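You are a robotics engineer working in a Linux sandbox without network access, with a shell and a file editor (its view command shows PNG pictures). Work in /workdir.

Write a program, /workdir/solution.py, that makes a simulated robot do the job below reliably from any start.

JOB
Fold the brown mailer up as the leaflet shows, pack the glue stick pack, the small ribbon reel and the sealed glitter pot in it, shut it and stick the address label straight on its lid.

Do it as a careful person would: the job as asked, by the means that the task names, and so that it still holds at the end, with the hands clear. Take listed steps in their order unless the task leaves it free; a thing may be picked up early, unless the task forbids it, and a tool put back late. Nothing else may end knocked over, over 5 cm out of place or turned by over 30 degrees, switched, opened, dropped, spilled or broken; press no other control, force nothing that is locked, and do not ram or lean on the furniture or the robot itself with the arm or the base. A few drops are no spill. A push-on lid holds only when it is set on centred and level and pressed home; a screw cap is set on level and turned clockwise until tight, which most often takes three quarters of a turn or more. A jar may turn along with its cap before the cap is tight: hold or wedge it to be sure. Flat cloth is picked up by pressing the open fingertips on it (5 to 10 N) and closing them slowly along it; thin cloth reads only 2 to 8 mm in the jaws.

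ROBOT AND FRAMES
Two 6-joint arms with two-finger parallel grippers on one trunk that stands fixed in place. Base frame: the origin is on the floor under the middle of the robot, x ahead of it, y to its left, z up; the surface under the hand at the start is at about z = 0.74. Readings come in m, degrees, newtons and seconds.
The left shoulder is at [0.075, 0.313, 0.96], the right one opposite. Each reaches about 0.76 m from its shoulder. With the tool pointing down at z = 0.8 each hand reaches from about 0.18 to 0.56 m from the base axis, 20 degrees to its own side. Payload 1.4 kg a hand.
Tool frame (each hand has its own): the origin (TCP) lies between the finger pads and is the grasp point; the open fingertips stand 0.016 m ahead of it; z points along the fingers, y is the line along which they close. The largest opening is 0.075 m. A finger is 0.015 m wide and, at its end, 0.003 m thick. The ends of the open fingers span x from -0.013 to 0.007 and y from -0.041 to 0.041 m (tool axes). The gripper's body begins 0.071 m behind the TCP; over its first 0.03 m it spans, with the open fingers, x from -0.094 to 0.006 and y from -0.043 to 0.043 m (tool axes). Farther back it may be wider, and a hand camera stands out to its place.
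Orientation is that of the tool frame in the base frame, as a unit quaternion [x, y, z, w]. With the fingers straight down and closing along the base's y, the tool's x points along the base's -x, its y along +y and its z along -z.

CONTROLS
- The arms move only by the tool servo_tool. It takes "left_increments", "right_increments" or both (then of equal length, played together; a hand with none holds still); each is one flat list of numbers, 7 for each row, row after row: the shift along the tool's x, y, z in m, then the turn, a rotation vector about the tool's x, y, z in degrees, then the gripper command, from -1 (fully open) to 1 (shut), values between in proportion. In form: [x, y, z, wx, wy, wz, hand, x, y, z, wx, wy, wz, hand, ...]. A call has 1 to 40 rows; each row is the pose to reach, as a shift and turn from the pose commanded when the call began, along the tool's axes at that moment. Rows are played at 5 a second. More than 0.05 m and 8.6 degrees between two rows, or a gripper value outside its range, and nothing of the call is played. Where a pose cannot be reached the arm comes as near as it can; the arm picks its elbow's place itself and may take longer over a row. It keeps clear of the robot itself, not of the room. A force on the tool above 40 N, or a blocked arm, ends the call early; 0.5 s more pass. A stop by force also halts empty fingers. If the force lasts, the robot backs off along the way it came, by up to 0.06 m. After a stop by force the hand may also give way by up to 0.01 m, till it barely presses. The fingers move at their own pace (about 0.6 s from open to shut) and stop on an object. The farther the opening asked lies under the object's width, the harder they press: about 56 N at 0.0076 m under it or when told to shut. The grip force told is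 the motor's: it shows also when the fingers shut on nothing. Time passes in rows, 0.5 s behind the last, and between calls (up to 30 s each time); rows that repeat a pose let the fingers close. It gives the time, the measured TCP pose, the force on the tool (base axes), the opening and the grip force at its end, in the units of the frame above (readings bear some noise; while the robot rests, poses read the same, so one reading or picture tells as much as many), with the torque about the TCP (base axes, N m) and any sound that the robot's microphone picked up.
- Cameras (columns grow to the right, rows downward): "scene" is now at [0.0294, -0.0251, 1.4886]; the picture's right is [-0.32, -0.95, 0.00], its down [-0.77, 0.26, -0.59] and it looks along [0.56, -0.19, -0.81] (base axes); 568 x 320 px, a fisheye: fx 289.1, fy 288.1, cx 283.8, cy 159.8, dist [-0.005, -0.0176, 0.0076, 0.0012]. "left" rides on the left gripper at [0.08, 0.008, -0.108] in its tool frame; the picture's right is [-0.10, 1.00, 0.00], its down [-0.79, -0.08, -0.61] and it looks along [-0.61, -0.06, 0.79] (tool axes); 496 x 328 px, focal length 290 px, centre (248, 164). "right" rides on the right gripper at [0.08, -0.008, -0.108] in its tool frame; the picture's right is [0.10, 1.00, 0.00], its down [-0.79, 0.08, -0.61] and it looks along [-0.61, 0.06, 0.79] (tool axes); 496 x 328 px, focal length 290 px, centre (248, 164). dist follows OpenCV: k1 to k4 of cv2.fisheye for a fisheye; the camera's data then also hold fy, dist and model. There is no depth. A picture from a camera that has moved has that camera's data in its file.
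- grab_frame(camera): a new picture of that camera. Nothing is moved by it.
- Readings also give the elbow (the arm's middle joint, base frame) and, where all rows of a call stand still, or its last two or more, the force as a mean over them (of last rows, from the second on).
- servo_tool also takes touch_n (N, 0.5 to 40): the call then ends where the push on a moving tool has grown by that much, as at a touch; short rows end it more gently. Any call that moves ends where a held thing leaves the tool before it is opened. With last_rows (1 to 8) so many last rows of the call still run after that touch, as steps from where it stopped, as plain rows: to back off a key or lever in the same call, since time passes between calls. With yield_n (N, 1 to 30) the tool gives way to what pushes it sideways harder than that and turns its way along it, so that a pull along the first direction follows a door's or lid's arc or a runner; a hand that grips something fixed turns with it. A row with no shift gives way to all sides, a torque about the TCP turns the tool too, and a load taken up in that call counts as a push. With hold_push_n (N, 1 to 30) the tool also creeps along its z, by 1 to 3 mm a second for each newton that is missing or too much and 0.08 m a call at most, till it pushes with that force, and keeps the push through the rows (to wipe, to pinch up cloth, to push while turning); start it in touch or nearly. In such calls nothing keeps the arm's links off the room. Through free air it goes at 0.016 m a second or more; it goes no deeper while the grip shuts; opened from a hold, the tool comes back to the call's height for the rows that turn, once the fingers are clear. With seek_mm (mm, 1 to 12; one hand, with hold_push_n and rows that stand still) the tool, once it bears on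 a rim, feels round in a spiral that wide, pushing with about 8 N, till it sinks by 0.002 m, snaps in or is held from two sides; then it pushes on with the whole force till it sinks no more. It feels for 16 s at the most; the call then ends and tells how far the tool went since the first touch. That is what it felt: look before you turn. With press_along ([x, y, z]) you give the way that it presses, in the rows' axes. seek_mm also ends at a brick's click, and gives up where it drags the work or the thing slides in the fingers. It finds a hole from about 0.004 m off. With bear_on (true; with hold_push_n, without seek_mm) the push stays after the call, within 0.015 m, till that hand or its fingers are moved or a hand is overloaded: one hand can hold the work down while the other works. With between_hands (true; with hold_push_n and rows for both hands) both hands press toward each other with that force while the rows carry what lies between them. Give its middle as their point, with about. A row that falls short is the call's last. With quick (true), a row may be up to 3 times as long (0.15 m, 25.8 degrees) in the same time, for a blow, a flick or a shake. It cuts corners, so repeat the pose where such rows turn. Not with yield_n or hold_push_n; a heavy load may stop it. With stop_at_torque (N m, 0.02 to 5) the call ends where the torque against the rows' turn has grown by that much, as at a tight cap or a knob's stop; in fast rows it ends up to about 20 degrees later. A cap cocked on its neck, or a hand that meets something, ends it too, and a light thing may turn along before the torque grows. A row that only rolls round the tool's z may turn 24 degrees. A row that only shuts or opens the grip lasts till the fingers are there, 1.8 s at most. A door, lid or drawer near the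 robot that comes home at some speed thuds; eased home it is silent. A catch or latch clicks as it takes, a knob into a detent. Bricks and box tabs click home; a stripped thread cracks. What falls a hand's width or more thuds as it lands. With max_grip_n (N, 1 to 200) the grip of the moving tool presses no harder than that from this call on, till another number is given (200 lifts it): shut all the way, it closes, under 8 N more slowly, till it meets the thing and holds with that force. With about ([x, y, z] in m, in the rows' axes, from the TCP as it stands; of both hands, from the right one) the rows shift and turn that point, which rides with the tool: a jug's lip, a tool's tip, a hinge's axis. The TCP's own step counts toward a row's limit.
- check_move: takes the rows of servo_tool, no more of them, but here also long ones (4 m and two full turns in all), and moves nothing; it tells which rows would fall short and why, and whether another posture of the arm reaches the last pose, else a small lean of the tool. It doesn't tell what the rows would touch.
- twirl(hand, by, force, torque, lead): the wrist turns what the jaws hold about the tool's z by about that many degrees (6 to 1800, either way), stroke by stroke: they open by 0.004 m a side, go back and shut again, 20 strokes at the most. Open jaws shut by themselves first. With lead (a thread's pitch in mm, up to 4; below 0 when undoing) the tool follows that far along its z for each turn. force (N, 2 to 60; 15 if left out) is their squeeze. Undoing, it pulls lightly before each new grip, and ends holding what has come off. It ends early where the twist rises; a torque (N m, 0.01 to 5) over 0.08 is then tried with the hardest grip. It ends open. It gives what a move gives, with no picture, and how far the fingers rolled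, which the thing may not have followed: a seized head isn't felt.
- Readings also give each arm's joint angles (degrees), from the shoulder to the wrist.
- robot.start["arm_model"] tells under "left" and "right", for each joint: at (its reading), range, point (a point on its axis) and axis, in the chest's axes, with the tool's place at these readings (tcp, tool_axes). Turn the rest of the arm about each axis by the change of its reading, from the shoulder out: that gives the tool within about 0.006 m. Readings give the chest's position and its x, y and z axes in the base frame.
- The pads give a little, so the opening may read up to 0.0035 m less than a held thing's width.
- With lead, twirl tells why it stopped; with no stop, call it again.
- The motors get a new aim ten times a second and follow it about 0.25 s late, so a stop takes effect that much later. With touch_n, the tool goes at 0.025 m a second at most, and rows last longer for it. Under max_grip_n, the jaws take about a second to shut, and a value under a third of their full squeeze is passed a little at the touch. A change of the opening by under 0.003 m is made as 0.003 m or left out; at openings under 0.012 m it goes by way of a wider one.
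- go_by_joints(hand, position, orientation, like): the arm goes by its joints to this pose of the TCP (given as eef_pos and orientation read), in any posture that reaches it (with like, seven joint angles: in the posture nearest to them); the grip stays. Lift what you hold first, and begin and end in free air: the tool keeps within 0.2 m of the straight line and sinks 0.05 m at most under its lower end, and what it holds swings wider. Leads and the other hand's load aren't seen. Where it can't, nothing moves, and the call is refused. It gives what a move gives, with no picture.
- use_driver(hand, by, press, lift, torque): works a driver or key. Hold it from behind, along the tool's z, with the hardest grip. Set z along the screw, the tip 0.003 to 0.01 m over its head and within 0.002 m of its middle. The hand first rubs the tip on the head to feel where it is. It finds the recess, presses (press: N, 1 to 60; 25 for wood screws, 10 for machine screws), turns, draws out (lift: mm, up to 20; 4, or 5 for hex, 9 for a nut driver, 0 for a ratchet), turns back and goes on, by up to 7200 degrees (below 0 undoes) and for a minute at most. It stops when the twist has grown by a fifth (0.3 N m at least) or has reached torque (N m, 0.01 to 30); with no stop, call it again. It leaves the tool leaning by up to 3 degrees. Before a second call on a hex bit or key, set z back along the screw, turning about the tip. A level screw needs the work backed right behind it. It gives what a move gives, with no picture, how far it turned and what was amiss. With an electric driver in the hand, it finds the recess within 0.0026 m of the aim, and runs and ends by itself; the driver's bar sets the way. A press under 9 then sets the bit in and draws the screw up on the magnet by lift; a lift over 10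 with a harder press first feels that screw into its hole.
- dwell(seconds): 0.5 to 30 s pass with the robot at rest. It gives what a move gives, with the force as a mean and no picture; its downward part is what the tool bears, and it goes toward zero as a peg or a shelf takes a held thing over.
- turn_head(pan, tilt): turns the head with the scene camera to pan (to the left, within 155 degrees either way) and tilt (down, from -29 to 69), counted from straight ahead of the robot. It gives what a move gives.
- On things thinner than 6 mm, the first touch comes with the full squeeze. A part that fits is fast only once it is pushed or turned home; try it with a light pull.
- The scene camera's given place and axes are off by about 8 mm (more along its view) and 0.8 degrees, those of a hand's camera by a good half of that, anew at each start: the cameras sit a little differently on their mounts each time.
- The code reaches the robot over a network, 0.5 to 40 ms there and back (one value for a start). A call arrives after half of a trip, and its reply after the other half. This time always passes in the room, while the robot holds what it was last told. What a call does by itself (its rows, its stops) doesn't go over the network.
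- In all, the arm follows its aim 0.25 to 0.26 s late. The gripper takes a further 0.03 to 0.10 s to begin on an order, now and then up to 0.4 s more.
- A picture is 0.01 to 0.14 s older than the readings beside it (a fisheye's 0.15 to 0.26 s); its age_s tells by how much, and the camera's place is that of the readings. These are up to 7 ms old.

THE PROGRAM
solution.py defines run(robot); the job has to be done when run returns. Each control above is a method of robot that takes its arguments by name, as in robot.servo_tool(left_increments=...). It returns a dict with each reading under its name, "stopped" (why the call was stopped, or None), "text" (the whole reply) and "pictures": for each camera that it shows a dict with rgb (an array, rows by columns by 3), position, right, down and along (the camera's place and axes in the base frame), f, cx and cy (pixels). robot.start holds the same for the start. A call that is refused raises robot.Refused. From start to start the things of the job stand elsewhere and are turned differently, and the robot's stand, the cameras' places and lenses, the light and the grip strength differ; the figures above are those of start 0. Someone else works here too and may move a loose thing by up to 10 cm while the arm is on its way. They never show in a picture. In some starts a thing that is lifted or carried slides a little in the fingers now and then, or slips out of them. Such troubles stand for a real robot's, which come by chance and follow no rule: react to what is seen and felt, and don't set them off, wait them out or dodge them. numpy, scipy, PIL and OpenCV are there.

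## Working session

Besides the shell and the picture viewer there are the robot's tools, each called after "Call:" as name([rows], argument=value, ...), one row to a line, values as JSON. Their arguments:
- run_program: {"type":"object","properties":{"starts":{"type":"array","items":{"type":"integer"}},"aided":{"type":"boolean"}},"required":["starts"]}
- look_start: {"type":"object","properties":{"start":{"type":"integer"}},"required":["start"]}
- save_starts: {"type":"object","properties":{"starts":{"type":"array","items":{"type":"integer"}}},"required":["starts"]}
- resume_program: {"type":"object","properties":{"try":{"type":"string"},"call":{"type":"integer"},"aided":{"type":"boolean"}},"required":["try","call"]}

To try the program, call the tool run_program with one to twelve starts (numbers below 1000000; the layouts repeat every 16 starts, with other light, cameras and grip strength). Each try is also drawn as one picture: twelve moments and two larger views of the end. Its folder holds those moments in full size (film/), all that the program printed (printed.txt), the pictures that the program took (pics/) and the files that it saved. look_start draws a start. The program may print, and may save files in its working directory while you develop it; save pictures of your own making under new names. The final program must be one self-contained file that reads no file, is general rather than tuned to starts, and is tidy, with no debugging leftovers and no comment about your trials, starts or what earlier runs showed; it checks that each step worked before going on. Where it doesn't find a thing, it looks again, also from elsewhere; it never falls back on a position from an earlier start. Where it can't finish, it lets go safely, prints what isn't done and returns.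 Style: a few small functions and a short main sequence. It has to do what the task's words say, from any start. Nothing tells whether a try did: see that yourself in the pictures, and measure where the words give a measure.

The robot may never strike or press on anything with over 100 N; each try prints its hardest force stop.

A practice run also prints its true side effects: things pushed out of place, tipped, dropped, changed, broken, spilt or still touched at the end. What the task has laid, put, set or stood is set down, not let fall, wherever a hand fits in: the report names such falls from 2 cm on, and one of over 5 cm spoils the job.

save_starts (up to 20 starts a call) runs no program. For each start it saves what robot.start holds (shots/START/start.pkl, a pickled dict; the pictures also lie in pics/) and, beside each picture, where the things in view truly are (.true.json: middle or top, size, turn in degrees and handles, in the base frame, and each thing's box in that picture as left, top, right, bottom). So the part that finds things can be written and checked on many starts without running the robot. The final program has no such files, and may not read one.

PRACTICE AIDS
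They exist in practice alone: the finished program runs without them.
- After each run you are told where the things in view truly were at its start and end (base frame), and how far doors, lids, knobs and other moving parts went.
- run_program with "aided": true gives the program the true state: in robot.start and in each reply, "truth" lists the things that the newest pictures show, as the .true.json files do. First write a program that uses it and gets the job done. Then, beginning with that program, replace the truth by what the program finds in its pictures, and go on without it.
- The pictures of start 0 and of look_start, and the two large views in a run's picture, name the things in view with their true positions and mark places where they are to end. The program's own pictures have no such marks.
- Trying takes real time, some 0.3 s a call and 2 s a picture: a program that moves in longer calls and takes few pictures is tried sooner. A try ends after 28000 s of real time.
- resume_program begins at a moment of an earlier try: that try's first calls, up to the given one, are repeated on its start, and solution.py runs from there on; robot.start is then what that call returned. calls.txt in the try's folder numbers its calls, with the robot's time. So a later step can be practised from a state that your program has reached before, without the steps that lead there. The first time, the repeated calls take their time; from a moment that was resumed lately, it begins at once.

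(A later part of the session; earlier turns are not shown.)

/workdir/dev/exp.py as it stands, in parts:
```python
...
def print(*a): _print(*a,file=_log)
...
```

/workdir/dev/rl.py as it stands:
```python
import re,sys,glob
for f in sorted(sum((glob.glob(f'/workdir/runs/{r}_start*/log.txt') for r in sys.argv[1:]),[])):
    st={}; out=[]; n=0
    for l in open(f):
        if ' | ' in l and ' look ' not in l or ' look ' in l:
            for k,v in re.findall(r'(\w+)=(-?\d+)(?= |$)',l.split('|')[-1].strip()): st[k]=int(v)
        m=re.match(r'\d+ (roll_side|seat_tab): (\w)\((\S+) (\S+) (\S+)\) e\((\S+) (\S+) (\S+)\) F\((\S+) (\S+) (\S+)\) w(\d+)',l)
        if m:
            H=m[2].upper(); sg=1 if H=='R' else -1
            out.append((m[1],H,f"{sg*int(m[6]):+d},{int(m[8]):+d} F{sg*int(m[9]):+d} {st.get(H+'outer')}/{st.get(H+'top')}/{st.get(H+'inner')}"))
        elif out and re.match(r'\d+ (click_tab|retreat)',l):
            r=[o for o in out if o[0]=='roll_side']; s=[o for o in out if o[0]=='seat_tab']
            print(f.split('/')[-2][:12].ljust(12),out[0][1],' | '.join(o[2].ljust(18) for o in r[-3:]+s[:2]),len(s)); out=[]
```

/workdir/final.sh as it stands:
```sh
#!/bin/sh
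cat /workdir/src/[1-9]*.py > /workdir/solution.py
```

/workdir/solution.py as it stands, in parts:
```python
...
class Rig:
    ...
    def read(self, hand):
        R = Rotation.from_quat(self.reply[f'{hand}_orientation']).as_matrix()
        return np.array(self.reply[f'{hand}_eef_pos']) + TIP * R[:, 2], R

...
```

Call:
run_program(starts=[114,62,80,81,82,83,84,87,88,89,92,93], aided=true)

```text
start 114: the program ran to its end; ended at 1043 s after 615 calls; force stops 1, the hardest at 40 N; side effects: none; picture: runs/110_start114/film.png
truly, at the start (base frame, m): brown mailer middle [0.447, -0.11, 0.741], turned 163.0 degrees; glue stick pack middle [0.453, 0.117, 0.761], turned 0.0 degrees; brown mailer inside top [0.446, -0.114, 0.743], turned 163.0 degrees; small ribbon reel middle [0.348, 0.133, 0.764], turned 65.0 degrees; sealed glitter pot middle [0.504, 0.278, 0.76], turned 90.0 degrees; address label middle [0.395, -0.485, 0.815], turned -103.0 degrees; brown mailer right lid wing middle [0.311, -0.231, 0.741], turned to 0.0 degrees (shut 90.0, open 0.0); brown mailer right back ear middle [0.322, -0.153, 0.741], turned to 0.0 degrees (shut 90.0, open 0.0); brown mailer lid middle [0.403, -0.258, 0.741], turned to -0.0 degrees (shut 90.0, open 0.0); brown mailer back wall middle [0.425, -0.185, 0.741], turned to -0.0 degrees (shut 90.0, open 0.0); brown mailer right front ear middle [0.366, -0.006, 0.741], turned to -0.0 degrees (shut 90.0, open 0.0); brown mailer tuck flap middle [0.382, -0.328, 0.741], turned to -0.0 degrees (shut 90.0, open 0.0); brown mailer right outer wall middle [0.337, -0.077, 0.741], turned to -0.0 degrees (shut 90.0, open 0.0); brown mailer right wall top middle [0.308, -0.069, 0.741], turned to -0.0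 degrees (shut 90.0, open 0.0); order parts board middle [0.436, 0.193, 0.746], turned -96.0 degrees; brown mailer right inner wall middle [0.28, -0.061, 0.741], turned to -0.0 degrees (shut 90.0, open 0.0)
truly, at the end (base frame, m): address label middle [0.405, -0.156, 0.794], turned -92.0 degrees; label feeder middle [0.439, -0.495, 0.777], turned -103.0 degrees; brown mailer right wall top middle [0.403, -0.22, 0.794], turned to 90.7 degrees (shut 90.0, open 0.0); brown mailer right outer wall middle [0.403, -0.223, 0.768], turned to 89.5 degrees (shut 90.0, open 0.0); brown mailer right inner wall middle [0.403, -0.216, 0.769], turned to 88.5 degrees (shut 90.0, open 0.0); order parts board middle [0.436, 0.193, 0.746], turned -96.0 degrees; brown mailer front wall middle [0.354, -0.133, 0.768], turned to 89.3 degrees (shut 90.0, open 0.0)
truly, parts that move: brown mailer right lid wing turns from 90 (shut) to 0 (open) degrees: 0 at the start, 0 to 172 on the way, 88.8 at the end; brown mailer right back ear turns from 90 (shut) to 0 (open) degrees: 0 at the start, -34.6 to 142.7 on the way, 89.4 at the end; brown mailer lid turns from 90 (shut) to 0 (open) degrees: -0 at the start, -62.5 to 91.5 on the way, 91.4 at the end; brown mailer back wall turns from 90 (shut) to 0 (open) degrees: -0 at the start, -0 to 148.4 on the way, 91.2 at the end; brown mailer right front ear turns from 90 (shut) to 0 (open) degrees: -0 at the start, -22.9 to 163.8 on the way, 89.4 at the end; brown mailer tuck flap turns from 90 (shut) to 0 (open) degrees: -0 at the start, -0.9 to 141.7 on the way, 88.1 at the end; brown mailer right outer wall turns from 90 (shut) to 0 (open) degrees: -0 at the start, -0.1 to 90.5 on the way, 89.5 at the end; brown mailer right wall top turns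 from 90 (shut) to 0 (open) degrees: -0 at the start, -0 to 93.2 on the way, 90.7 at the end

start 62: the program ran to its end; ended at 1087 s after 635 calls; force stops 0; side effects: none; picture: runs/110_start62/film.png
truly, at the start (base frame, m): brown mailer middle [0.38, -0.017, 0.741], turned -87.0 degrees; glue stick pack middle [0.333, 0.278, 0.761], turned 171.0 degrees; brown mailer inside top [0.384, -0.017, 0.743], turned -87.0 degrees; small ribbon reel middle [0.367, 0.351, 0.764], turned -15.0 degrees; sealed glitter pot middle [0.476, 0.353, 0.765], turned -123.0 degrees; address label middle [0.352, -0.329, 0.815], turned -85.0 degrees; brown mailer front wall middle [0.302, -0.021, 0.741], turned to 0.0 degrees (shut 90.0, open 0.0); brown mailer right front ear middle [0.31, -0.128, 0.741], turned to -0.0 degrees (shut 90.0, open 0.0); brown mailer right outer wall middle [0.387, -0.132, 0.741], turned to -0.0 degrees (shut 90.0, open 0.0); brown mailer left inner wall middle [0.37, 0.157, 0.741], turned to -0.0 degrees (shut 90.0, open 0.0); brown mailer left front ear middle [0.297, 0.086, 0.741], turned to -0.0 degrees (shut 90.0, open 0.0); brown mailer right wall top middle [0.388, -0.161, 0.741], turned to -0.0 degrees (shut 90.0, open 0.0); brown mailer left wall top middle [0.371, 0.128, 0.741], turned to -0.0 degrees (shut 90.0, open 0.0); order parts board middle [0.454, 0.294, 0.746], turned -88.0 degrees; brown mailer right inner wall middle [0.39, -0.19, 0.741], turned to -0.0 degrees (shut 90.0, open 0.0); brown mailer left outer wall middle [0.373, 0.098, 0.741], turned to -0.0 degrees (shut 90.0, open 0.0)
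truly, at the end (base frame, m): address label middle [0.424, -0.027, 0.794], turned -88.0 degrees; label feeder middle [0.397, -0.325, 0.777], turned -85.0 degrees; order parts board middle [0.455, 0.302, 0.746], turned -91.0 degrees
truly, parts that move: brown mailer front wall turns from 90 (shut) to 0 (open) degrees: 0 at the start, 0 to 145.4 on the way, 89.3 at the end; brown mailer right front ear turns from 90 (shut) to 0 (open) degrees: -0 at the start, -25.3 to 166.2 on the way, 89.4 at the end; brown mailer right outer wall turns from 90 (shut) to 0 (open) degrees: -0 at the start, -0.1 to 90.5 on the way, 89.5 at the end; brown mailer left inner wall turns from 90 (shut) to 0 (open) degrees: -0 at the start, -0 to 110.7 on the way, 84.5 at the end; brown mailer left front ear turns from 90 (shut) to 0 (open) degrees: -0 at the start, -25.3 to 163.6 on the way, 89.4 at the end; brown mailer right wall top turns from 90 (shut) to 0 (open) degrees: -0 at the start, -0.7 to 98.5 on the way, 87.5 at the end; brown mailer left wall top turns from 90 (shut) to 0 (open) degrees: -0 at the start, -0 to 99 on the way, 94.7 at the end; brown mailer right inner wall turns from 90 (shut) to 0 (open) degrees: -0 at the start, -0.1 to 111.3 on the way, 91.7 at the end

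start 80: the program ran to its end; ended at 1079 s after 628 calls; force stops 0; side effects: none; picture: runs/110_start80/film.png
truly, at the start (base frame, m): brown mailer middle [0.37, -0.067, 0.741], turned -91.0 degrees; glue stick pack middle [0.353, 0.374, 0.761], turned 141.0 degrees; brown mailer inside top [0.374, -0.067, 0.743], turned -91.0 degrees; small ribbon reel middle [0.579, 0.309, 0.76], turned 126.0 degrees; sealed glitter pot middle [0.491, 0.235, 0.765], turned 174.0 degrees; address label middle [0.452, -0.402, 0.815], turned -60.0 degrees; brown mailer front wall middle [0.292, -0.066, 0.741], turned to 0.0 degrees (shut 90.0, open 0.0); brown mailer right front ear middle [0.292, -0.173, 0.741], turned to -0.0 degrees (shut 90.0, open 0.0); brown mailer right outer wall middle [0.369, -0.182, 0.741], turned to -0.0 degrees (shut 90.0, open 0.0); brown mailer right wall top middle [0.369, -0.212, 0.741], turned to -0.0 degrees (shut 90.0, open 0.0); brown mailer back wall middle [0.448, -0.068, 0.741], turned to -0.0 degrees (shut 90.0, open 0.0); brown mailer left front ear middle [0.295, 0.041, 0.741], turned to -0.0 degrees (shut 90.0, open 0.0); brown mailer right back ear middle [0.446, -0.175, 0.741], turned to 0.0 degrees (shut 90.0, open 0.0); brown mailer right inner wall middle [0.368, -0.241, 0.741], turned to -0.0 degrees (shut 90.0, open 0.0); brown mailer left outer wall middle [0.371, 0.048, 0.741], turned to -0.0 degrees (shut 90.0, open 0.0); order parts board middle [0.44, 0.295, 0.746], turned -90.0 degrees
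truly, at the end (base frame, m): address label middle [0.428, -0.069, 0.794], turned -89.0 degrees; label feeder middle [0.491, -0.379, 0.777], turned -60.0 degrees; order parts board middle [0.44, 0.295, 0.746], turned -90.0 degrees
truly, parts that move: brown mailer front wall turns from 90 (shut) to 0 (open) degrees: 0 at the start, -0.1 to 145.7 on the way, 89.3 at the end; brown mailer right front ear turns from 90 (shut) to 0 (open) degrees: -0 at the start, -26.2 to 160.9 on the way, 89.4 at the end; brown mailer right outer wall turns from 90 (shut) to 0 (open) degrees: -0 at the start, -0.1 to 90.5 on the way, 89.5 at the end; brown mailer right wall top turns from 90 (shut) to 0 (open) degrees: -0 at the start, -0.1 to 98.3 on the way, 89.4 at the end; brown mailer back wall turns from 90 (shut) to 0 (open) degrees: -0 at the start, -0 to 146.7 on the way, 91.2 at the end; brown mailer left front ear turns from 90 (shut) to 0 (open) degrees: -0 at the start, -26.2 to 161.5 on the way, 89.4 at the end; brown mailer right back ear turns from 90 (shut) to 0 (open) degrees: 0 at the start, -27.9 to 152.5 on the way, 89.4 at the end; brown mailer right inner wall turns from 90 (shut) to 0 (open) degrees: -0 at the start, -0 to 110.7 on the way, 89.9 at the end

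start 81: the program ran to its end; ended at 1072 s after 629 calls; force stops 0; side effects: none; picture: runs/110_start81/film.png
truly, at the start (base frame, m): brown mailer middle [0.471, -0.197, 0.741], turned -123.0 degrees; glue stick pack middle [0.633, 0.179, 0.761], turned -46.0 degrees; brown mailer inside top [0.474, -0.199, 0.743], turned -123.0 degrees; small ribbon reel middle [0.413, 0.123, 0.76], turned -8.0 degrees; sealed glitter pot middle [0.549, 0.278, 0.765], turned -108.0 degrees; address label middle [0.565, -0.491, 0.815], turned -65.0 degrees; brown mailer right front ear middle [0.348, -0.244, 0.741], turned to -0.0 degrees (shut 90.0, open 0.0); brown mailer right outer wall middle [0.408, -0.293, 0.741], turned to -0.0 degrees (shut 90.0, open 0.0); brown mailer front wall middle [0.405, -0.154, 0.741], turned to 0.0 degrees (shut 90.0, open 0.0); brown mailer right wall top middle [0.391, -0.318, 0.741], turned to -0.0 degrees (shut 90.0, open 0.0); brown mailer right inner wall middle [0.375, -0.342, 0.741], turned to -0.0 degrees (shut 90.0, open 0.0); brown mailer right back ear middle [0.476, -0.328, 0.741], turned to 0.0 degrees (shut 90.0, open 0.0); brown mailer back wall middle [0.536, -0.239, 0.741], turned to -0.0 degrees (shut 90.0, open 0.0); brown mailer left front ear middle [0.465, -0.065, 0.741], turned to -0.0 degrees (shut 90.0, open 0.0); brown mailer left outer wall middle [0.533, -0.1, 0.741], turned to -0.0 degrees (shut 90.0, open 0.0); brown mailer right lid wing middle [0.548, -0.362, 0.741], turned to 0.0 degrees (shut 90.0, open 0.0)
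truly, at the end (base frame, m): address label middle [0.432, -0.161, 0.794], turned -92.0 degrees; brown mailer right wall top middle [0.428, -0.222, 0.795], turned to 85.8 degrees (shut 90.0, open 0.0); brown mailer right outer wall middle [0.428, -0.226, 0.768], turned to 89.5 degrees (shut 90.0, open 0.0); brown mailer right inner wall middle [0.428, -0.218, 0.769], turned to 93.4 degrees (shut 90.0, open 0.0); label feeder middle [0.606, -0.472, 0.777], turned -65.0 degrees
truly, parts that move: brown mailer right front ear turns from 90 (shut) to 0 (open) degrees: -0 at the start, -27.9 to 156.9 on the way, 89.4 at the end; brown mailer right outer wall turns from 90 (shut) to 0 (open) degrees: -0 at the start, -0.1 to 90.4 on the way, 89.5 at the end; brown mailer front wall turns from 90 (shut) to 0 (open) degrees: 0 at the start, 0 to 146.7 on the way, 89.3 at the end; brown mailer right wall top turns from 90 (shut) to 0 (open) degrees: -0 at the start, -0 to 92.8 on the way, 85.8 at the end; brown mailer right inner wall turns from 90 (shut) to 0 (open) degrees: -0 at the start, -0 to 111.3 on the way, 93.4 at the end; brown mailer right back ear turns from 90 (shut) to 0 (open) degrees: 0 at the start, -25.7 to 153.1 on the way, 89.4 at the end; brown mailer back wall turns from 90 (shut) to 0 (open) degrees: -0 at the start, -0 to 145.5 on the way, 91.2 at the end; brown mailer left front ear turns from 90 (shut) to 0 (open) degrees: -0 at the start, -27.9 to 158.6 on the way, 89.4 at the end

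start 82: the program ran to its end; ended at 1072 s after 633 calls; force stops 0; side effects: none; picture: runs/110_start82/film.png
truly, at the start (base frame, m): brown mailer middle [0.447, -0.11, 0.741], turned 163.0 degrees; glue stick pack middle [0.453, 0.117, 0.761], turned 0.0 degrees; brown mailer inside top [0.446, -0.114, 0.743], turned 163.0 degrees; small ribbon reel middle [0.348, 0.133, 0.764], turned 65.0 degrees; sealed glitter pot middle [0.504, 0.278, 0.76], turned 90.0 degrees; address label middle [0.395, -0.485, 0.815], turned -103.0 degrees; brown mailer right front ear middle [0.366, -0.006, 0.741], turned to -0.0 degrees (shut 90.0, open 0.0); order parts board middle [0.436, 0.194, 0.746], turned -96.0 degrees; brown mailer right inner wall middle [0.28, -0.06, 0.741], turned to -0.0 degrees (shut 90.0, open 0.0); brown mailer right wall top middle [0.308, -0.069, 0.741], turned to -0.0 degrees (shut 90.0, open 0.0); brown mailer right outer wall middle [0.337, -0.077, 0.741], turned to -0.0 degrees (shut 90.0, open 0.0); brown mailer right back ear middle [0.322, -0.153, 0.741], turned to 0.0 degrees (shut 90.0, open 0.0); brown mailer front wall middle [0.469, -0.036, 0.741], turned to 0.0 degrees (shut 90.0, open 0.0); brown mailer right lid wing middle [0.311, -0.231, 0.741], turned to 0.0 degrees (shut 90.0, open 0.0); brown mailer back wall middle [0.425, -0.185, 0.741], turned to -0.0 degrees (shut 90.0, open 0.0); brown mailer lid middle [0.403, -0.258, 0.741], turned to -0.0 degrees (shut 90.0, open 0.0)
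truly, at the end (base frame, m): address label middle [0.405, -0.148, 0.794], turned -94.0 degrees; label feeder middle [0.439, -0.495, 0.777], turned -103.0 degrees; brown mailer right wall top middle [0.402, -0.21, 0.794], turned to 93.0 degrees (shut 90.0, open 0.0); brown mailer right outer wall middle [0.402, -0.213, 0.768], turned to 89.5 degrees (shut 90.0, open 0.0); brown mailer right inner wall middle [0.402, -0.206, 0.768], turned to 86.2 degrees (shut 90.0, open 0.0); order parts board middle [0.436, 0.193, 0.746], turned -96.0 degrees
truly, parts that move: brown mailer right front ear turns from 90 (shut) to 0 (open) degrees: -0 at the start, -20.9 to 166.5 on the way, 89.4 at the end; brown mailer right inner wall turns from 90 (shut) to 0 (open) degrees: -0 at the start, -0 to 111.3 on the way, 86.2 at the end; brown mailer right wall top turns from 90 (shut) to 0 (open) degrees: -0 at the start, -0 to 97.9 on the way, 93 at the end; brown mailer right outer wall turns from 90 (shut) to 0 (open) degrees: -0 at the start, -0.1 to 90.4 on the way, 89.5 at the end; brown mailer right back ear turns from 90 (shut) to 0 (open) degrees: 0 at the start, -35.2 to 141.4 on the way, 89.4 at the end; brown mailer front wall turns from 90 (shut) to 0 (open) degrees: 0 at the start, 0 to 143.8 on the way, 89.3 at the end; brown mailer right lid wing turns from 90 (shut) to 0 (open) degrees: 0 at the start, 0 to 172 on the way, 88.9 at the end; brown mailer back wall turns from 90 (shut) to 0 (open) degrees: -0 at the start, -0 to 148.5 on the way, 91.2 at the end

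start 83: the program ran to its end; ended at 1135 s after 643 calls; force stops 0; side effects: none; picture: runs/110_start83/film.png
truly, at the start (base frame, m): brown mailer middle [0.501, -0.127, 0.741], turned -15.0 degrees; glue stick pack middle [0.599, 0.299, 0.761], turned 120.0 degrees; brown mailer inside top [0.502, -0.123, 0.743], turned -15.0 degrees; small ribbon reel middle [0.427, 0.323, 0.764], turned -173.0 degrees; sealed glitter pot middle [0.367, 0.205, 0.765], turned -139.0 degrees; address label middle [0.436, -0.366, 0.815], turned -110.0 degrees; brown mailer left inner wall middle [0.333, -0.082, 0.741], turned to -0.0 degrees (shut 90.0, open 0.0); brown mailer left wall top middle [0.361, -0.09, 0.741], turned to -0.0 degrees (shut 90.0, open 0.0); brown mailer left front ear middle [0.378, -0.173, 0.741], turned to -0.0 degrees (shut 90.0, open 0.0); brown mailer left outer wall middle [0.39, -0.097, 0.741], turned to -0.0 degrees (shut 90.0, open 0.0); brown mailer left back ear middle [0.417, -0.025, 0.741], turned to 0.0 degrees (shut 90.0, open 0.0); brown mailer front wall middle [0.481, -0.202, 0.741], turned to 0.0 degrees (shut 90.0, open 0.0); brown mailer left lid wing middle [0.448, 0.048, 0.741], turned to 0.0 degrees (shut 90.0, open 0.0); brown mailer back wall middle [0.521, -0.051, 0.741], turned to -0.0 degrees (shut 90.0, open 0.0); order parts board middle [0.482, 0.251, 0.746], turned -92.0 degrees; label feeder middle [0.479, -0.381, 0.777], turned -110.0 degrees
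truly, at the end (base frame, m): address label middle [0.422, -0.072, 0.794], turned -86.0 degrees; label feeder middle [0.479, -0.381, 0.777], turned -110.0 degrees; order parts board middle [0.482, 0.252, 0.746], turned -92.0 degrees
truly, parts that move: brown mailer left inner wall turns from 90 (shut) to 0 (open) degrees: -0 at the start, -0 to 112.7 on the way, 85.2 at the end; brown mailer left wall top turns from 90 (shut) to 0 (open) degrees: -0 at the start, -0.1 to 99.2 on the way, 94 at the end; brown mailer left front ear turns from 90 (shut) to 0 (open) degrees: -0 at the start, -26 to 156.5 on the way, 89.4 at the end; brown mailer left outer wall turns from 90 (shut) to 0 (open) degrees: -0 at the start, -0.1 to 90.5 on the way, 89.5 at the end; brown mailer left back ear turns from 90 (shut) to 0 (open) degrees: 0 at the start, -30.4 to 156.7 on the way, 89.4 at the end; brown mailer front wall turns from 90 (shut) to 0 (open) degrees: 0 at the start, -0.1 to 145.6 on the way, 89.3 at the end; brown mailer left lid wing turns from 90 (shut) to 0 (open) degrees: 0 at the start, 0 to 172 on the way, 90.1 at the end; brown mailer back wall turns from 90 (shut) to 0 (open) degrees: -0 at the start, -0 to 147.4 on the way, 91.2 at the end

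start 84: the program ran to its end; ended at 1224 s after 694 calls; force stops 0; side effects: none; picture: runs/110_start84/film.png
truly, at the start (base frame, m): brown mailer middle [0.392, -0.023, 0.741], turned 8.0 degrees; glue stick pack middle [0.285, 0.384, 0.761], turned 71.0 degrees; brown mailer inside top [0.392, -0.019, 0.743], turned 8.0 degrees; small ribbon reel middle [0.352, 0.276, 0.764], turned -121.0 degrees; sealed glitter pot middle [0.372, 0.421, 0.765], turned -106.0 degrees; brown mailer left outer wall middle [0.279, -0.039, 0.741], turned to -0.0 degrees (shut 90.0, open 0.0); brown mailer left wall top middle [0.249, -0.043, 0.741], turned to -0.0 degrees (shut 90.0, open 0.0); brown mailer left inner wall middle [0.22, -0.047, 0.741], turned to -0.0 degrees (shut 90.0, open 0.0); brown mailer tuck flap middle [0.361, 0.202, 0.741], turned to -0.0 degrees (shut 90.0, open 0.0); brown mailer left front ear middle [0.297, -0.114, 0.741], turned to -0.0 degrees (shut 90.0, open 0.0); brown mailer left back ear middle [0.276, 0.038, 0.741], turned to 0.0 degrees (shut 90.0, open 0.0); brown mailer lid middle [0.371, 0.13, 0.741], turned to -0.0 degrees (shut 90.0, open 0.0); brown mailer left lid wing middle [0.276, 0.117, 0.741], turned to 0.0 degrees (shut 90.0, open 0.0); order parts board middle [0.388, 0.352, 0.746], turned -79.0 degrees; brown mailer front wall middle [0.403, -0.1, 0.741], turned to 0.0 degrees (shut 90.0, open 0.0); brown mailer back wall middle [0.382, 0.054, 0.741], turned to -0.0 degrees (shut 90.0, open 0.0)
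truly, at the end (base frame, m): address label middle [0.435, -0.03, 0.794], turned -86.0 degrees; label feeder middle [0.361, -0.354, 0.777], turned -59.0 degrees; order parts board middle [0.389, 0.352, 0.746], turned -79.0 degrees
truly, parts that move: brown mailer left outer wall turns from 90 (shut) to 0 (open) degrees: -0 at the start, -0.1 to 90.5 on the way, 89.5 at the end; brown mailer left wall top turns from 90 (shut) to 0 (open) degrees: -0 at the start, -0.1 to 99.1 on the way, 94 at the end; brown mailer left inner wall turns from 90 (shut) to 0 (open) degrees: -0 at the start, -0 to 112.3 on the way, 85.2 at the end; brown mailer tuck flap turns from 90 (shut) to 0 (open) degrees: -0 at the start, -1.2 to 138.5 on the way, 88.1 at the end; brown mailer left front ear turns from 90 (shut) to 0 (open) degrees: -0 at the start, -27.9 to 162.2 on the way, 89.4 at the end; brown mailer left back ear turns from 90 (shut) to 0 (open) degrees: 0 at the start, -27.9 to 147.8 on the way, 89.4 at the end; brown mailer lid turns from 90 (shut) to 0 (open) degrees: -0 at the start, -71.7 to 91.5 on the way, 91.4 at the end; brown mailer left lid wing turns from 90 (shut) to 0 (open) degrees: 0 at the start, 0 to 172 on the way, 89.7 at the end

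start 87: the program ran to its end; ended at 1141 s after 664 calls; force stops 3, the hardest at 40 N; side effects: none; picture: runs/110_start87/film.png
truly, at the start (base frame, m): brown mailer middle [0.453, -0.046, 0.741], turned 117.0 degrees; glue stick pack middle [0.464, 0.342, 0.761], turned 144.0 degrees; brown mailer inside top [0.449, -0.048, 0.743], turned 117.0 degrees; small ribbon reel middle [0.378, 0.214, 0.76], turned -48.0 degrees; sealed glitter pot middle [0.355, 0.373, 0.765], turned 120.0 degrees; address label middle [0.41, -0.413, 0.815], turned -74.0 degrees; brown mailer lid middle [0.316, -0.117, 0.741], turned to -0.0 degrees (shut 90.0, open 0.0); brown mailer back wall middle [0.383, -0.082, 0.741], turned to -0.0 degrees (shut 90.0, open 0.0); brown mailer tuck flap middle [0.251, -0.15, 0.741], turned to -0.0 degrees (shut 90.0, open 0.0); brown mailer right lid wing middle [0.271, -0.032, 0.741], turned to 0.0 degrees (shut 90.0, open 0.0); brown mailer left lid wing middle [0.359, -0.203, 0.741], turned to 0.0 degrees (shut 90.0, open 0.0); brown mailer right back ear middle [0.336, 0.014, 0.741], turned to 0.0 degrees (shut 90.0, open 0.0); brown mailer left back ear middle [0.434, -0.177, 0.741], turned to 0.0 degrees (shut 90.0, open 0.0); brown mailer right inner wall middle [0.374, 0.108, 0.741], turned to 0.0 degrees (shut 90.0, open 0.0); brown mailer right outer wall middle [0.401, 0.056, 0.741], turned to -0.0 degrees (shut 90.0, open 0.0); brown mailer right wall top middle [0.387, 0.083, 0.741], turned to -0.0 degrees (shut 90.0, open 0.0)
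truly, at the end (base frame, m): address label middle [0.425, -0.063, 0.794], turned -83.0 degrees; label feeder middle [0.454, -0.401, 0.777], turned -74.0 degrees; order parts board middle [0.414, 0.307, 0.746], turned -88.0 degrees
truly, parts that move: brown mailer lid turns from 90 (shut) to 0 (open) degrees: -0 at the start, -68.9 to 91.5 on the way, 91.4 at the end; brown mailer back wall turns from 90 (shut) to 0 (open) degrees: -0 at the start, -0 to 147.2 on the way, 91.2 at the end; brown mailer tuck flap turns from 90 (shut) to 0 (open) degrees: -0 at the start, -1.6 to 139.9 on the way, 88.1 at the end; brown mailer right lid wing turns from 90 (shut) to 0 (open) degrees: 0 at the start, 0 to 172 on the way, 88.8 at the end; brown mailer left lid wing turns from 90 (shut) to 0 (open) degrees: 0 at the start, 0 to 172 on the way, 90.3 at the end; brown mailer right back ear turns from 90 (shut) to 0 (open) degrees: 0 at the start, -29.4 to 155.8 on the way, 89.4 at the end; brown mailer left back ear turns from 90 (shut) to 0 (open) degrees: 0 at the start, -29.4 to 156.4 on the way, 89.4 at the end; brown mailer right inner wall turns from 90 (shut) to 0 (open) degrees: 0 at the start, -4 to 110.9 on the way, 85.6 at the end

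start 88: the program ran to its end; ended at 1078 s after 630 calls; force stops 1, the hardest at 40 N; side effects: none; picture: runs/110_start88/film.png
truly, at the start (base frame, m): brown mailer middle [0.435, -0.078, 0.741], turned -104.0 degrees; glue stick pack middle [0.566, 0.317, 0.761], turned -85.0 degrees; brown mailer inside top [0.438, -0.078, 0.743], turned -104.0 degrees; small ribbon reel middle [0.447, 0.254, 0.764], turned -3.0 degrees; sealed glitter pot middle [0.425, 0.342, 0.765], turned -71.0 degrees; address label middle [0.511, -0.366, 0.815], turned -82.0 degrees; brown mailer right inner wall middle [0.392, -0.246, 0.741], turned to -0.0 degrees (shut 90.0, open 0.0); brown mailer right wall top middle [0.399, -0.218, 0.741], turned to -0.0 degrees (shut 90.0, open 0.0); label feeder middle [0.556, -0.359, 0.777], turned -82.0 degrees; brown mailer right outer wall middle [0.407, -0.189, 0.741], turned to -0.0 degrees (shut 90.0, open 0.0); brown mailer right front ear middle [0.334, -0.163, 0.741], turned to -0.0 degrees (shut 90.0, open 0.0); order parts board middle [0.453, 0.322, 0.746], turned -98.0 degrees; brown mailer right back ear middle [0.483, -0.2, 0.741], turned to 0.0 degrees (shut 90.0, open 0.0); brown mailer right lid wing middle [0.562, -0.209, 0.741], turned to 0.0 degrees (shut 90.0, open 0.0)
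truly, at the end (base frame, m): address label middle [0.414, -0.07, 0.794], turned -90.0 degrees; order parts board middle [0.453, 0.322, 0.746], turned -98.0 degrees; label feeder middle [0.556, -0.359, 0.777], turned -82.0 degrees
truly, parts that move: brown mailer right inner wall turns from 90 (shut) to 0 (open) degrees: -0 at the start, -1.3 to 110 on the way, 90.3 at the end; brown mailer right wall top turns from 90 (shut) to 0 (open) degrees: -0 at the start, -1.3 to 98.9 on the way, 88.9 at the end; brown mailer right outer wall turns from 90 (shut) to 0 (open) degrees: -0 at the start, -14.1 to 90.5 on the way, 89.5 at the end; brown mailer right front ear turns from 90 (shut) to 0 (open) degrees: -0 at the start, -31.4 to 164.4 on the way, 89.4 at the end; brown mailer right back ear turns from 90 (shut) to 0 (open) degrees: 0 at the start, -30.1 to 151.9 on the way, 89.4 at the end; brown mailer right lid wing turns from 90 (shut) to 0 (open) degrees: 0 at the start, 0 to 172 on the way, 88.9 at the end; brown mailer front wall turns from 90 (shut) to 0 (open) degrees: 0 at the start, 0 to 147.7 on the way, 89.3 at the end; brown mailer back wall turns from 90 (shut) to 0 (open) degrees: -0 at the start, -0 to 147.4 on the way, 91.2 at the end

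start 89: the program ran to its end; ended at 1045 s after 612 calls; force stops 0; side effects: none; picture: runs/110_start89/film.png
truly, at the start (base frame, m): brown mailer middle [0.428, 0.02, 0.741], turned -122.0 degrees; glue stick pack middle [0.567, 0.436, 0.757], turned -169.0 degrees; brown mailer inside top [0.431, 0.018, 0.743], turned -122.0 degrees; small ribbon reel middle [0.495, 0.286, 0.764], turned 36.0 degrees; sealed glitter pot middle [0.448, 0.405, 0.765], turned 146.0 degrees; address label middle [0.488, -0.29, 0.815], turned -122.0 degrees; brown mailer right front ear middle [0.306, -0.031, 0.741], turned to -0.0 degrees (shut 90.0, open 0.0); brown mailer right wall top middle [0.351, -0.103, 0.741], turned to -0.0 degrees (shut 90.0, open 0.0); brown mailer right inner wall middle [0.336, -0.128, 0.741], turned to -0.0 degrees (shut 90.0, open 0.0); brown mailer right outer wall middle [0.367, -0.078, 0.741], turned to -0.0 degrees (shut 90.0, open 0.0); brown mailer front wall middle [0.362, 0.061, 0.741], turned to 0.0 degrees (shut 90.0, open 0.0); brown mailer right back ear middle [0.436, -0.112, 0.741], turned to 0.0 degrees (shut 90.0, open 0.0); brown mailer back wall middle [0.494, -0.022, 0.741], turned to -0.0 degrees (shut 90.0, open 0.0); brown mailer left front ear middle [0.419, 0.151, 0.741], turned to -0.0 degrees (shut 90.0, open 0.0); brown mailer right lid wing middle [0.509, -0.144, 0.741], turned to 0.0 degrees (shut 90.0, open 0.0); brown mailer left outer wall middle [0.488, 0.117, 0.741], turned to -0.0 degrees (shut 90.0, open 0.0)
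truly, at the end (base frame, m): address label middle [0.42, -0.011, 0.794], turned -89.0 degrees; order parts board middle [0.49, 0.345, 0.746], turned -90.0 degrees; label feeder middle [0.527, -0.314, 0.777], turned -122.0 degrees
truly, parts that move: brown mailer right front ear turns from 90 (shut) to 0 (open) degrees: -0 at the start, -27.9 to 163.4 on the way, 89.4 at the end; brown mailer right wall top turns from 90 (shut) to 0 (open) degrees: -0 at the start, -0.1 to 97.7 on the way, 91.9 at the end; brown mailer right inner wall turns from 90 (shut) to 0 (open) degrees: -0 at the start, -0 to 109.9 on the way, 87.3 at the end; brown mailer right outer wall turns from 90 (shut) to 0 (open) degrees: -0 at the start, -0.1 to 90.3 on the way, 89.5 at the end; brown mailer front wall turns from 90 (shut) to 0 (open) degrees: 0 at the start, 0 to 146.7 on the way, 89.2 at the end; brown mailer right back ear turns from 90 (shut) to 0 (open) degrees: 0 at the start, -29.3 to 151.2 on the way, 89.4 at the end; brown mailer back wall turns from 90 (shut) to 0 (open) degrees: -0 at the start, -0 to 147.2 on the way, 91.2 at the end; brown mailer left front ear turns from 90 (shut) to 0 (open) degrees: -0 at the start, -27.9 to 164.4 on the way, 89.4 at the end

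start 92: the program ran to its end; ended at 1106 s after 635 calls; force stops 1, the hardest at 40 N; side effects: none; picture: runs/110_start92/film.png
truly, at the start (base frame, m): brown mailer middle [0.41, -0.102, 0.741], turned -108.0 degrees; glue stick pack middle [0.448, 0.138, 0.754], turned -11.0 degrees; brown mailer inside top [0.414, -0.103, 0.743], turned -108.0 degrees; small ribbon reel middle [0.347, 0.259, 0.76], turned -1.0 degrees; sealed glitter pot middle [0.562, 0.224, 0.765], turned 119.0 degrees; address label middle [0.428, -0.391, 0.815], turned -118.0 degrees; brown mailer right outer wall middle [0.374, -0.211, 0.741], turned to -0.0 degrees (shut 90.0, open 0.0); brown mailer right front ear middle [0.304, -0.18, 0.741], turned to -0.0 degrees (shut 90.0, open 0.0); brown mailer right wall top middle [0.365, -0.24, 0.741], turned to -0.0 degrees (shut 90.0, open 0.0); brown mailer right inner wall middle [0.355, -0.267, 0.741], turned to -0.0 degrees (shut 90.0, open 0.0); brown mailer front wall middle [0.336, -0.078, 0.741], turned to 0.0 degrees (shut 90.0, open 0.0); brown mailer right back ear middle [0.449, -0.228, 0.741], turned to 0.0 degrees (shut 90.0, open 0.0); brown mailer left front ear middle [0.371, 0.024, 0.741], turned to -0.0 degrees (shut 90.0, open 0.0); brown mailer back wall middle [0.484, -0.127, 0.741], turned to -0.0 degrees (shut 90.0, open 0.0); brown mailer left inner wall middle [0.465, 0.063, 0.741], turned to -0.0 degrees (shut 90.0, open 0.0); brown mailer left wall top middle [0.456, 0.035, 0.741], turned to -0.0 degrees (shut 90.0, open 0.0)
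truly, at the end (base frame, m): address label middle [0.421, -0.122, 0.794], turned -91.0 degrees; label feeder middle [0.469, -0.412, 0.777], turned -118.0 degrees; brown mailer right wall top middle [0.424, -0.186, 0.795], turned to 89.7 degrees (shut 90.0, open 0.0); order parts board middle [0.485, 0.239, 0.746], turned -107.0 degrees; brown mailer right outer wall middle [0.424, -0.189, 0.768], turned to 89.5 degrees (shut 90.0, open 0.0); brown mailer right inner wall middle [0.423, -0.182, 0.769], turned to 89.6 degrees (shut 90.0, open 0.0)
truly, parts that move: brown mailer right outer wall turns from 90 (shut) to 0 (open) degrees: -0 at the start, -0.1 to 90.5 on the way, 89.5 at the end; brown mailer right front ear turns from 90 (shut) to 0 (open) degrees: -0 at the start, -25.6 to 161.4 on the way, 89.4 at the end; brown mailer right wall top turns from 90 (shut) to 0 (open) degrees: -0 at the start, -0.1 to 97.6 on the way, 89.7 at the end; brown mailer right inner wall turns from 90 (shut) to 0 (open) degrees: -0 at the start, -0 to 109.2 on the way, 89.6 at the end; brown mailer front wall turns from 90 (shut) to 0 (open) degrees: 0 at the start, -0.2 to 145.5 on the way, 89.3 at the end; brown mailer right back ear turns from 90 (shut) to 0 (open) degrees: 0 at the start, -31.2 to 153.7 on the way, 89.4 at the end; brown mailer left front ear turns from 90 (shut) to 0 (open) degrees: -0 at the start, -25.6 to 156 on the way, 89.4 at the end; brown mailer back wall turns from 90 (shut) to 0 (open) degrees: -0 at the start, -0 to 147.6 on the way, 91.2 at the end

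start 93: the program ran to its end; ended at 1115 s after 637 calls; force stops 0; side effects: none; picture: runs/110_start93/film.png
truly, at the start (base frame, m): brown mailer middle [0.459, -0.019, 0.741], turned 58.0 degrees; glue stick pack middle [0.516, 0.359, 0.761], turned 117.0 degrees; brown mailer inside top [0.456, -0.017, 0.743], turned 58.0 degrees; small ribbon reel middle [0.42, 0.268, 0.761], turned 2.0 degrees; sealed glitter pot middle [0.349, 0.375, 0.765], turned 128.0 degrees; address label middle [0.439, -0.329, 0.815], turned -97.0 degrees; label feeder middle [0.484, -0.335, 0.777], turned -97.0 degrees; order parts board middle [0.39, 0.352, 0.746], turned -73.0 degrees; brown mailer left inner wall middle [0.367, -0.167, 0.741], turned to -0.0 degrees (shut 90.0, open 0.0); brown mailer left wall top middle [0.383, -0.143, 0.741], turned to -0.0 degrees (shut 90.0, open 0.0); brown mailer left outer wall middle [0.399, -0.117, 0.741], turned to -0.0 degrees (shut 90.0, open 0.0); brown mailer left front ear middle [0.468, -0.151, 0.741], turned to -0.0 degrees (shut 90.0, open 0.0); brown mailer left back ear middle [0.338, -0.07, 0.741], turned to 0.0 degrees (shut 90.0, open 0.0)
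truly, at the end (base frame, m): address label middle [0.42, -0.033, 0.794], turned -85.0 degrees; order parts board middle [0.39, 0.352, 0.746], turned -73.0 degrees; label feeder middle [0.484, -0.334, 0.777], turned -97.0 degrees
truly, parts that move: brown mailer left inner wall turns from 90 (shut) to 0 (open) degrees: -0 at the start, -0 to 110.5 on the way, 85 at the end; brown mailer left wall top turns from 90 (shut) to 0 (open) degrees: -0 at the start, -0.1 to 99.6 on the way, 94.2 at the end; brown mailer left outer wall turns from 90 (shut) to 0 (open) degrees: -0 at the start, -0.1 to 90.5 on the way, 89.5 at the end; brown mailer left front ear turns from 90 (shut) to 0 (open) degrees: -0 at the start, -27.9 to 161.6 on the way, 89.4 at the end; brown mailer left back ear turns from 90 (shut) to 0 (open) degrees: 0 at the start, -32.3 to 153.4 on the way, 89.4 at the end; brown mailer back wall turns from 90 (shut) to 0 (open) degrees: -0 at the start, -0 to 147.8 on the way, 91.2 at the end; brown mailer left lid wing turns from 90 (shut) to 0 (open) degrees: 0 at the start, 0 to 172 on the way, 88.8 at the end; brown mailer lid turns from 90 (shut) to 0 (open) degrees: -0 at the start, -68.5 to 91.5 on the way, 91.4 at the end
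```

```bash
cd /workdir && ./final.sh && python3 dev/rl.py 110 | cut -c1-125; for r in runs/110_start*; do echo $r $(grep -c "ALL DONE" $r/log.txt) $(grep -E "TROUBLE" $r/log.txt | cut -c11-70 | tr '\n' ';') $(grep "   items" $r/log.txt | tail -1 | cut -c9-); done
```

```text
110_start114 R -1,-4 F+2 90/88/22 | +0,-4 F-1 90/90/46 | +1,-3 F-1 90/92/59 | +0,+0 F+3 90/92/67 | +0,-1 F-1 90/72/109 6
110_start114 L +0,-7 F+1 90/99/11 | -1,-3 F+0 90/99/31 | +0,+0 F+1 90/99/46 | -2,+3 F+2 90/99/55 | +0,+4 F-4 90/69/111 6
110_start62  R +1,-6 F+1 90/97/10 | +1,-2 F+0 90/98/32 | +1,+0 F+0 90/98/48 | +0,+4 F+2 90/98/58 | +1,+2 F+0 90/69/111 11
110_start62  L -2,-3 F+0 90/96/8  | +1,-2 F+0 90/99/36 | -1,+0 F+0 90/99/46 | -2,+3 F+2 90/99/57 | -3,+3 F-2 90/69/111 6
110_start80  R +0,-6 F+1 90/96/10 | +0,-3 F-1 90/98/32 | +0,-1 F+0 90/98/48 | -2,+2 F+1 90/98/55 | -1,+2 F+0 90/69/111 6
110_start80  L +0,-6 F+0 90/99/10 | +1,-5 F+0 90/99/38 | +1,-1 F+0 90/99/49 | +3,+2 F+0 88/86/72 | +1,+2 F-1 90/67/113 6
110_start81  R -1,-6 F+1 90/89/20 | +1,-5 F-1 90/89/48 | +1,-4 F-1 90/92/58 | -3,+0 F+1 90/92/63 | -2,+0 F-3 90/69/111 11
110_start81  L -1,-7 F+0 90/99/11 | -1,-3 F+2 90/99/33 | +0,-2 F+0 90/99/49 | -2,+2 F+1 90/99/56 | +0,+3 F+2 90/70/110 6
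110_start82  R -1,-5 F+0 90/97/12 | -2,-2 F-1 90/98/34 | +0,-2 F+0 90/98/53 | -4,+2 F-1 90/98/57 | -2,+2 F-2 90/69/111 6
110_start82  L +0,-7 F+1 90/99/10 | -1,-3 F+2 90/99/32 | +0,+0 F+1 90/99/46 | -2,+3 F+1 90/99/54 | -1,+3 F-1 90/69/111 11
110_start83  R +0,-6 F+0 90/98/9  | +0,-2 F+0 90/98/32 | +1,-1 F+0 90/98/49 | -1,+2 F+1 90/98/57 | -1,+3 F-2 90/69/111 6
110_start83  L +0,-5 F+1 90/98/9  | -2,-1 F+2 90/98/30 | -2,+2 F+0 90/98/45 | -3,+4 F+3 90/98/56 | -2,+5 F-3 90/67/113 6
110_start84  R -1,-4 F+0 90/96/12 | -1,-2 F+0 90/97/35 | +1,-1 F+0 90/97/50 | -1,+2 F+3 90/97/59 | -1,+2 F-1 90/68/112 11
110_start84  L -1,-5 F+1 90/99/8  | +0,-4 F+0 90/99/36 | -1,+0 F+1 90/99/47 | -1,+3 F-1 88/91/64 | -1,+3 F-2 90/68/112 6
110_start87  R +0,-4 F+1 90/99/12 | +0,-2 F+1 90/99/38 | +1,-1 F-1 90/99/52 | -2,+2 F+2 90/99/58 | +0,+2 F-3 90/69/111 6
110_start87  L +1,-5 F+0 90/98/8  | +1,-4 F+0 90/98/36 | +0,-1 F+1 90/99/48 | -2,+2 F+2 90/99/56 | +0,+3 F-4 90/70/110 6
110_start88  R +1,-5 F+0 90/98/8  | +0,-3 F+3 90/99/32 | +0,+0 F-2 90/99/47 | -1,+2 F+1 90/99/55 | +0,+2 F-2 90/70/110 6
110_start88  L +0,-5 F+1 90/99/10 | +0,-2 F+0 90/99/34 | +0,+0 F+0 90/99/48 | +0,+3 F-1 90/99/58 | +1,+2 F-1 90/68/112 6
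110_start89  R -1,-4 F+1 90/94/10 | -4,-1 F+1 90/97/33 | -3,+1 F-1 90/97/48 | -6,+5 F+0 90/97/54 | -4,+5 F-1 90/70/110 6
110_start89  L -1,-3 F+1 90/96/9  | -1,-2 F+0 90/99/32 | +1,+0 F+1 90/99/49 | -1,+4 F+1 90/99/56 | +0,+4 F+0 90/69/111 6
110_start92  R -1,-6 F+1 90/93/15 | -1,-3 F+1 90/95/36 | +0,-3 F+0 90/96/52 | -2,+0 F+0 90/98/57 | -1,+0 F-2 90/71/109 11
110_start92  L +0,-4 F+1 90/98/8  | +1,-2 F+1 90/98/36 | +0,+2 F-1 90/98/48 | -2,+5 F+4 90/98/55 | -2,+6 F-4 90/69/111 6
110_start93  R +0,-7 F+0 90/98/10 | -1,-3 F-1 90/98/33 | +1,-3 F+1 90/98/51 | -1,+1 F+1 90/98/56 | -1,+1 F-1 90/72/108 6
110_start93  L -1,-6 F+1 90/99/8  | -2,-3 F+1 90/99/31 | -1,-1 F-1 90/99/47 | -2,+2 F+1 90/99/56 | -2,+2 F-1 90/70/110 6
runs/110_start114 1 inner; pack(5 34 12) y-1 t0 reel(-22 -8 15) y-178 t0 pot(42 -4 16) y175 t0 label(22 -1 54) y0 t3
runs/110_start62 1 inner; pack(1 32 12) y177 t0 reel(-20 -7 15) y61 t0 pot(37 -15 16) y-53 t0 label(25 0 54) y0 t3
runs/110_start80 1 inner; pack(3 33 12) y177 t0 reel(-23 -11 15) y-150 t0 pot(36 -18 16) y-95 t0 label(20 -3 54) y-2 t3
runs/110_start81 1 a move ended early: stopped in row 12 (right hand): the arm; inner; pack(-2 32 12) y-3 t0 reel(-24 -9 15) y108 t0 pot(42 -7 16) y-18 t0 label(24 -0 54) y0 t3
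runs/110_start82 1 a finger landed on the ribbon reel; inner; pack(6 32 12) y-1 t0 reel(-23 -10 15) y168 t0 pot(40 -5 16) y179 t0 label(22 -1 54) y0 t3
runs/110_start83 1 inner; pack(2 32 12) y177 t0 reel(-25 -9 15) y-89 t0 pot(34 -8 16) y-37 t0 label(24 1 54) y0 t3
runs/110_start84 1 a move ended early: stopped in row 35 (right hand): the arm; inner; pack(2 34 12) y-2 t0 reel(-23 -7 15) y-29 t0 pot(35 -14 16) y-44 t0 label(23 -0 54) y1 t3
runs/110_start87 1 a move ended early: stopped in row 31 (right hand): the for; a move ended early: stopped in row 10 (right hand): the for; a move ended early: stopped in row 20 (right hand): the for; inner; pack(3 34 12) y178 t0 reel(-20 -7 15) y78 t0 pot(39 -14 16) y-169 t0 label(23 0 54) y0 t3
runs/110_start88 1 a move ended early: stopped in row 13 (left hand): the forc; inner; pack(-0 35 12) y-180 t0 reel(-22 -11 15) y97 t0 pot(37 -11 16) y2 t0 label(21 -0 54) y-1 t3
runs/110_start89 1 inner; pack(7 33 12) y177 t0 reel(-22 -7 15) y125 t0 pot(37 -15 16) y-145 t0 label(22 -3 54) y-1 t3
runs/110_start92 1 a move ended early: stopped in row 4 (right hand): the forc; inner; pack(6 35 17) y-1 t90 reel(-23 -4 15) y93 t0 pot(35 -9 16) y-151 t0 label(20 -0 54) y-2 t3
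runs/110_start93 1 inner; pack(-0 33 12) y178 t0 reel(-25 -9 15) y94 t0 pot(35 -15 16) y-162 t0 label(25 -1 54) y0 t3
```

```bash
cd /workdir; wc -l solution.py; grep -B6 TROUBLE runs/110_start87/log.txt | cut -c1-220 | head -60; python3 -c "import ast;ast.parse(open('solution.py').read());print('ok')"; grep -n "LOG\|debug\|truth" solution.py | head
```

```text
1994 solution.py
60   look scene ok n239 0.86  (423 -8 133)  | (417 -4 742) 133 t0 
61 come_down: r(-143 -80 15) e(1 -1 1) F(0 1 2) w0 | (417 -4 742) 133 t0 
63 turn_flat_blank: r(-144 -81 5) e(-0 -2 6) F(0 0 1) w0 | (417 -4 742) 133 t0 
   >> stopped in row 31 (right hand): the force on the tool passed its limit at 40 N (the readings are from after the stop); the commanded pose is now the measured one
   !! a move ended early: stopped in row 31 (right hand): the force on the tool passed its limit at 40 N (the readings are from after the stop); the commanded pose is now the measured one {'right': [31, 31, 31, 31, 31, 3
64 turn_flat_blank: r(-137 -82 10) e(-3 -2 5) F(-0 -0 -0) w0 | (371 28 742) 151 t0 
   TROUBLE a move ended early: stopped in row 31 (right hand): the force on the tool passed its limit at 40 N (the readings are from after the stop); the commanded pose is now the measured one
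--
218 bear: r(52 27 11) e(0 5 -2) F(1 1 -2) w0 | (395 -34 741) -91 t0 RbackE=152
219 wait 10 | (395 -34 741) -91 t0 
220 bend: r(139 -6 74) e(2 1 0) F(-1 1 -0) w0 | (395 -34 741) -91 t0 RbackE=89
   >> stopped in row 10 (right hand): the force on the tool passed its limit at 40 N (the readings are from after the stop); the commanded pose is now the measured one
   !! a move ended early: stopped in row 10 (right hand): the force on the tool passed its limit at 40 N (the readings are from after the stop); the commanded pose is now the measured one {'right': [21, 19, 21]}
222 bend_ear: r(106 -82 7) e(-4 3 3) F(1 0 0) w0 | (396 -35 741) -91 t0 
   TROUBLE a move ended early: stopped in row 10 (right hand): the force on the tool passed its limit at 40 N (the readings are from after the stop); the commanded pose is now the measured one
--
232 SURVEY back 78>81/82 front 81>80/82 RbackE 89>88/89 RfrontE -11>-10/-12 cpu1.6
233 come_down: l(-16 11 26) e(1 3 8) F(-1 -1 1) w0 | (396 -35 741) -91 t0 
236 press: l(-18 6 1) e(-2 -2 -5) F(-1 -2 21) w0 | (396 -35 741) -91 t0 
   >> stopped in row 20 (right hand): the force on the tool passed its limit at 40 N (the readings are from after the stop); the commanded pose is now the measured one
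   !! a move ended early: stopped in row 20 (right hand): the force on the tool passed its limit at 40 N (the readings are from after the stop); the commanded pose is now the measured one {'right': [21, 19, 21]}
237 bend_ear: r(111 -89 5) e(1 -6 1) F(0 0 1) w0 | (397 -36 741) -91 t0 
   TROUBLE a move ended early: stopped in row 20 (right hand): the force on the tool passed its limit at 40 N (the readings are from after the stop); the commanded pose is now the measured one
--
662   look scene ok n199 0.84  (427 -44 -84) front=87~0 back=89~0 lid=98~2 flap=89~2 LfrontE=83~1 LbackE=84~1 Louter=89~0 Ltop=90~1 Linner=84~1 Lwing=114~3 RfrontE=90~1 RbackE=90~1 Router=88~0 Rtop=90~1 Rinner=79~1 Rwing
662   look left ok n203 0.69 dtip(-1 -1 0) (427 -45 -84) front=87~0 back=89~0 lid=98~1 flap=89~2 LfrontE=83~1 LbackE=84~1 Louter=89~0 Ltop=90~1 Linner=84~1 Lwing=114~3 RfrontE=90~1 RbackE=90~1 Router=88~0 Rtop=90~1 Rinne
662   look right ok n198 0.72 dtip(0 0 0) (427 -45 -84) front=87~0 back=89~0 lid=97~1 flap=89~2 LfrontE=83~1 LbackE=84~1 Louter=89~0 Ltop=90~1 Linner=84~1 Lwing=114~3 RfrontE=90~1 RbackE=90~1 Router=88~0 Rtop=90~1 Rinner
662 SURVEY lid 97>97/91 cpu0.9
== s18: call 662, t=0 s, real 2136 s
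   items pack(3 34 12) y178 t0 reel(-20 -7 15) y78 t0 pot(39 -14 16) y-169 t0 label(23 0 54) y0 t3
   TROUBLE inner
ok
```

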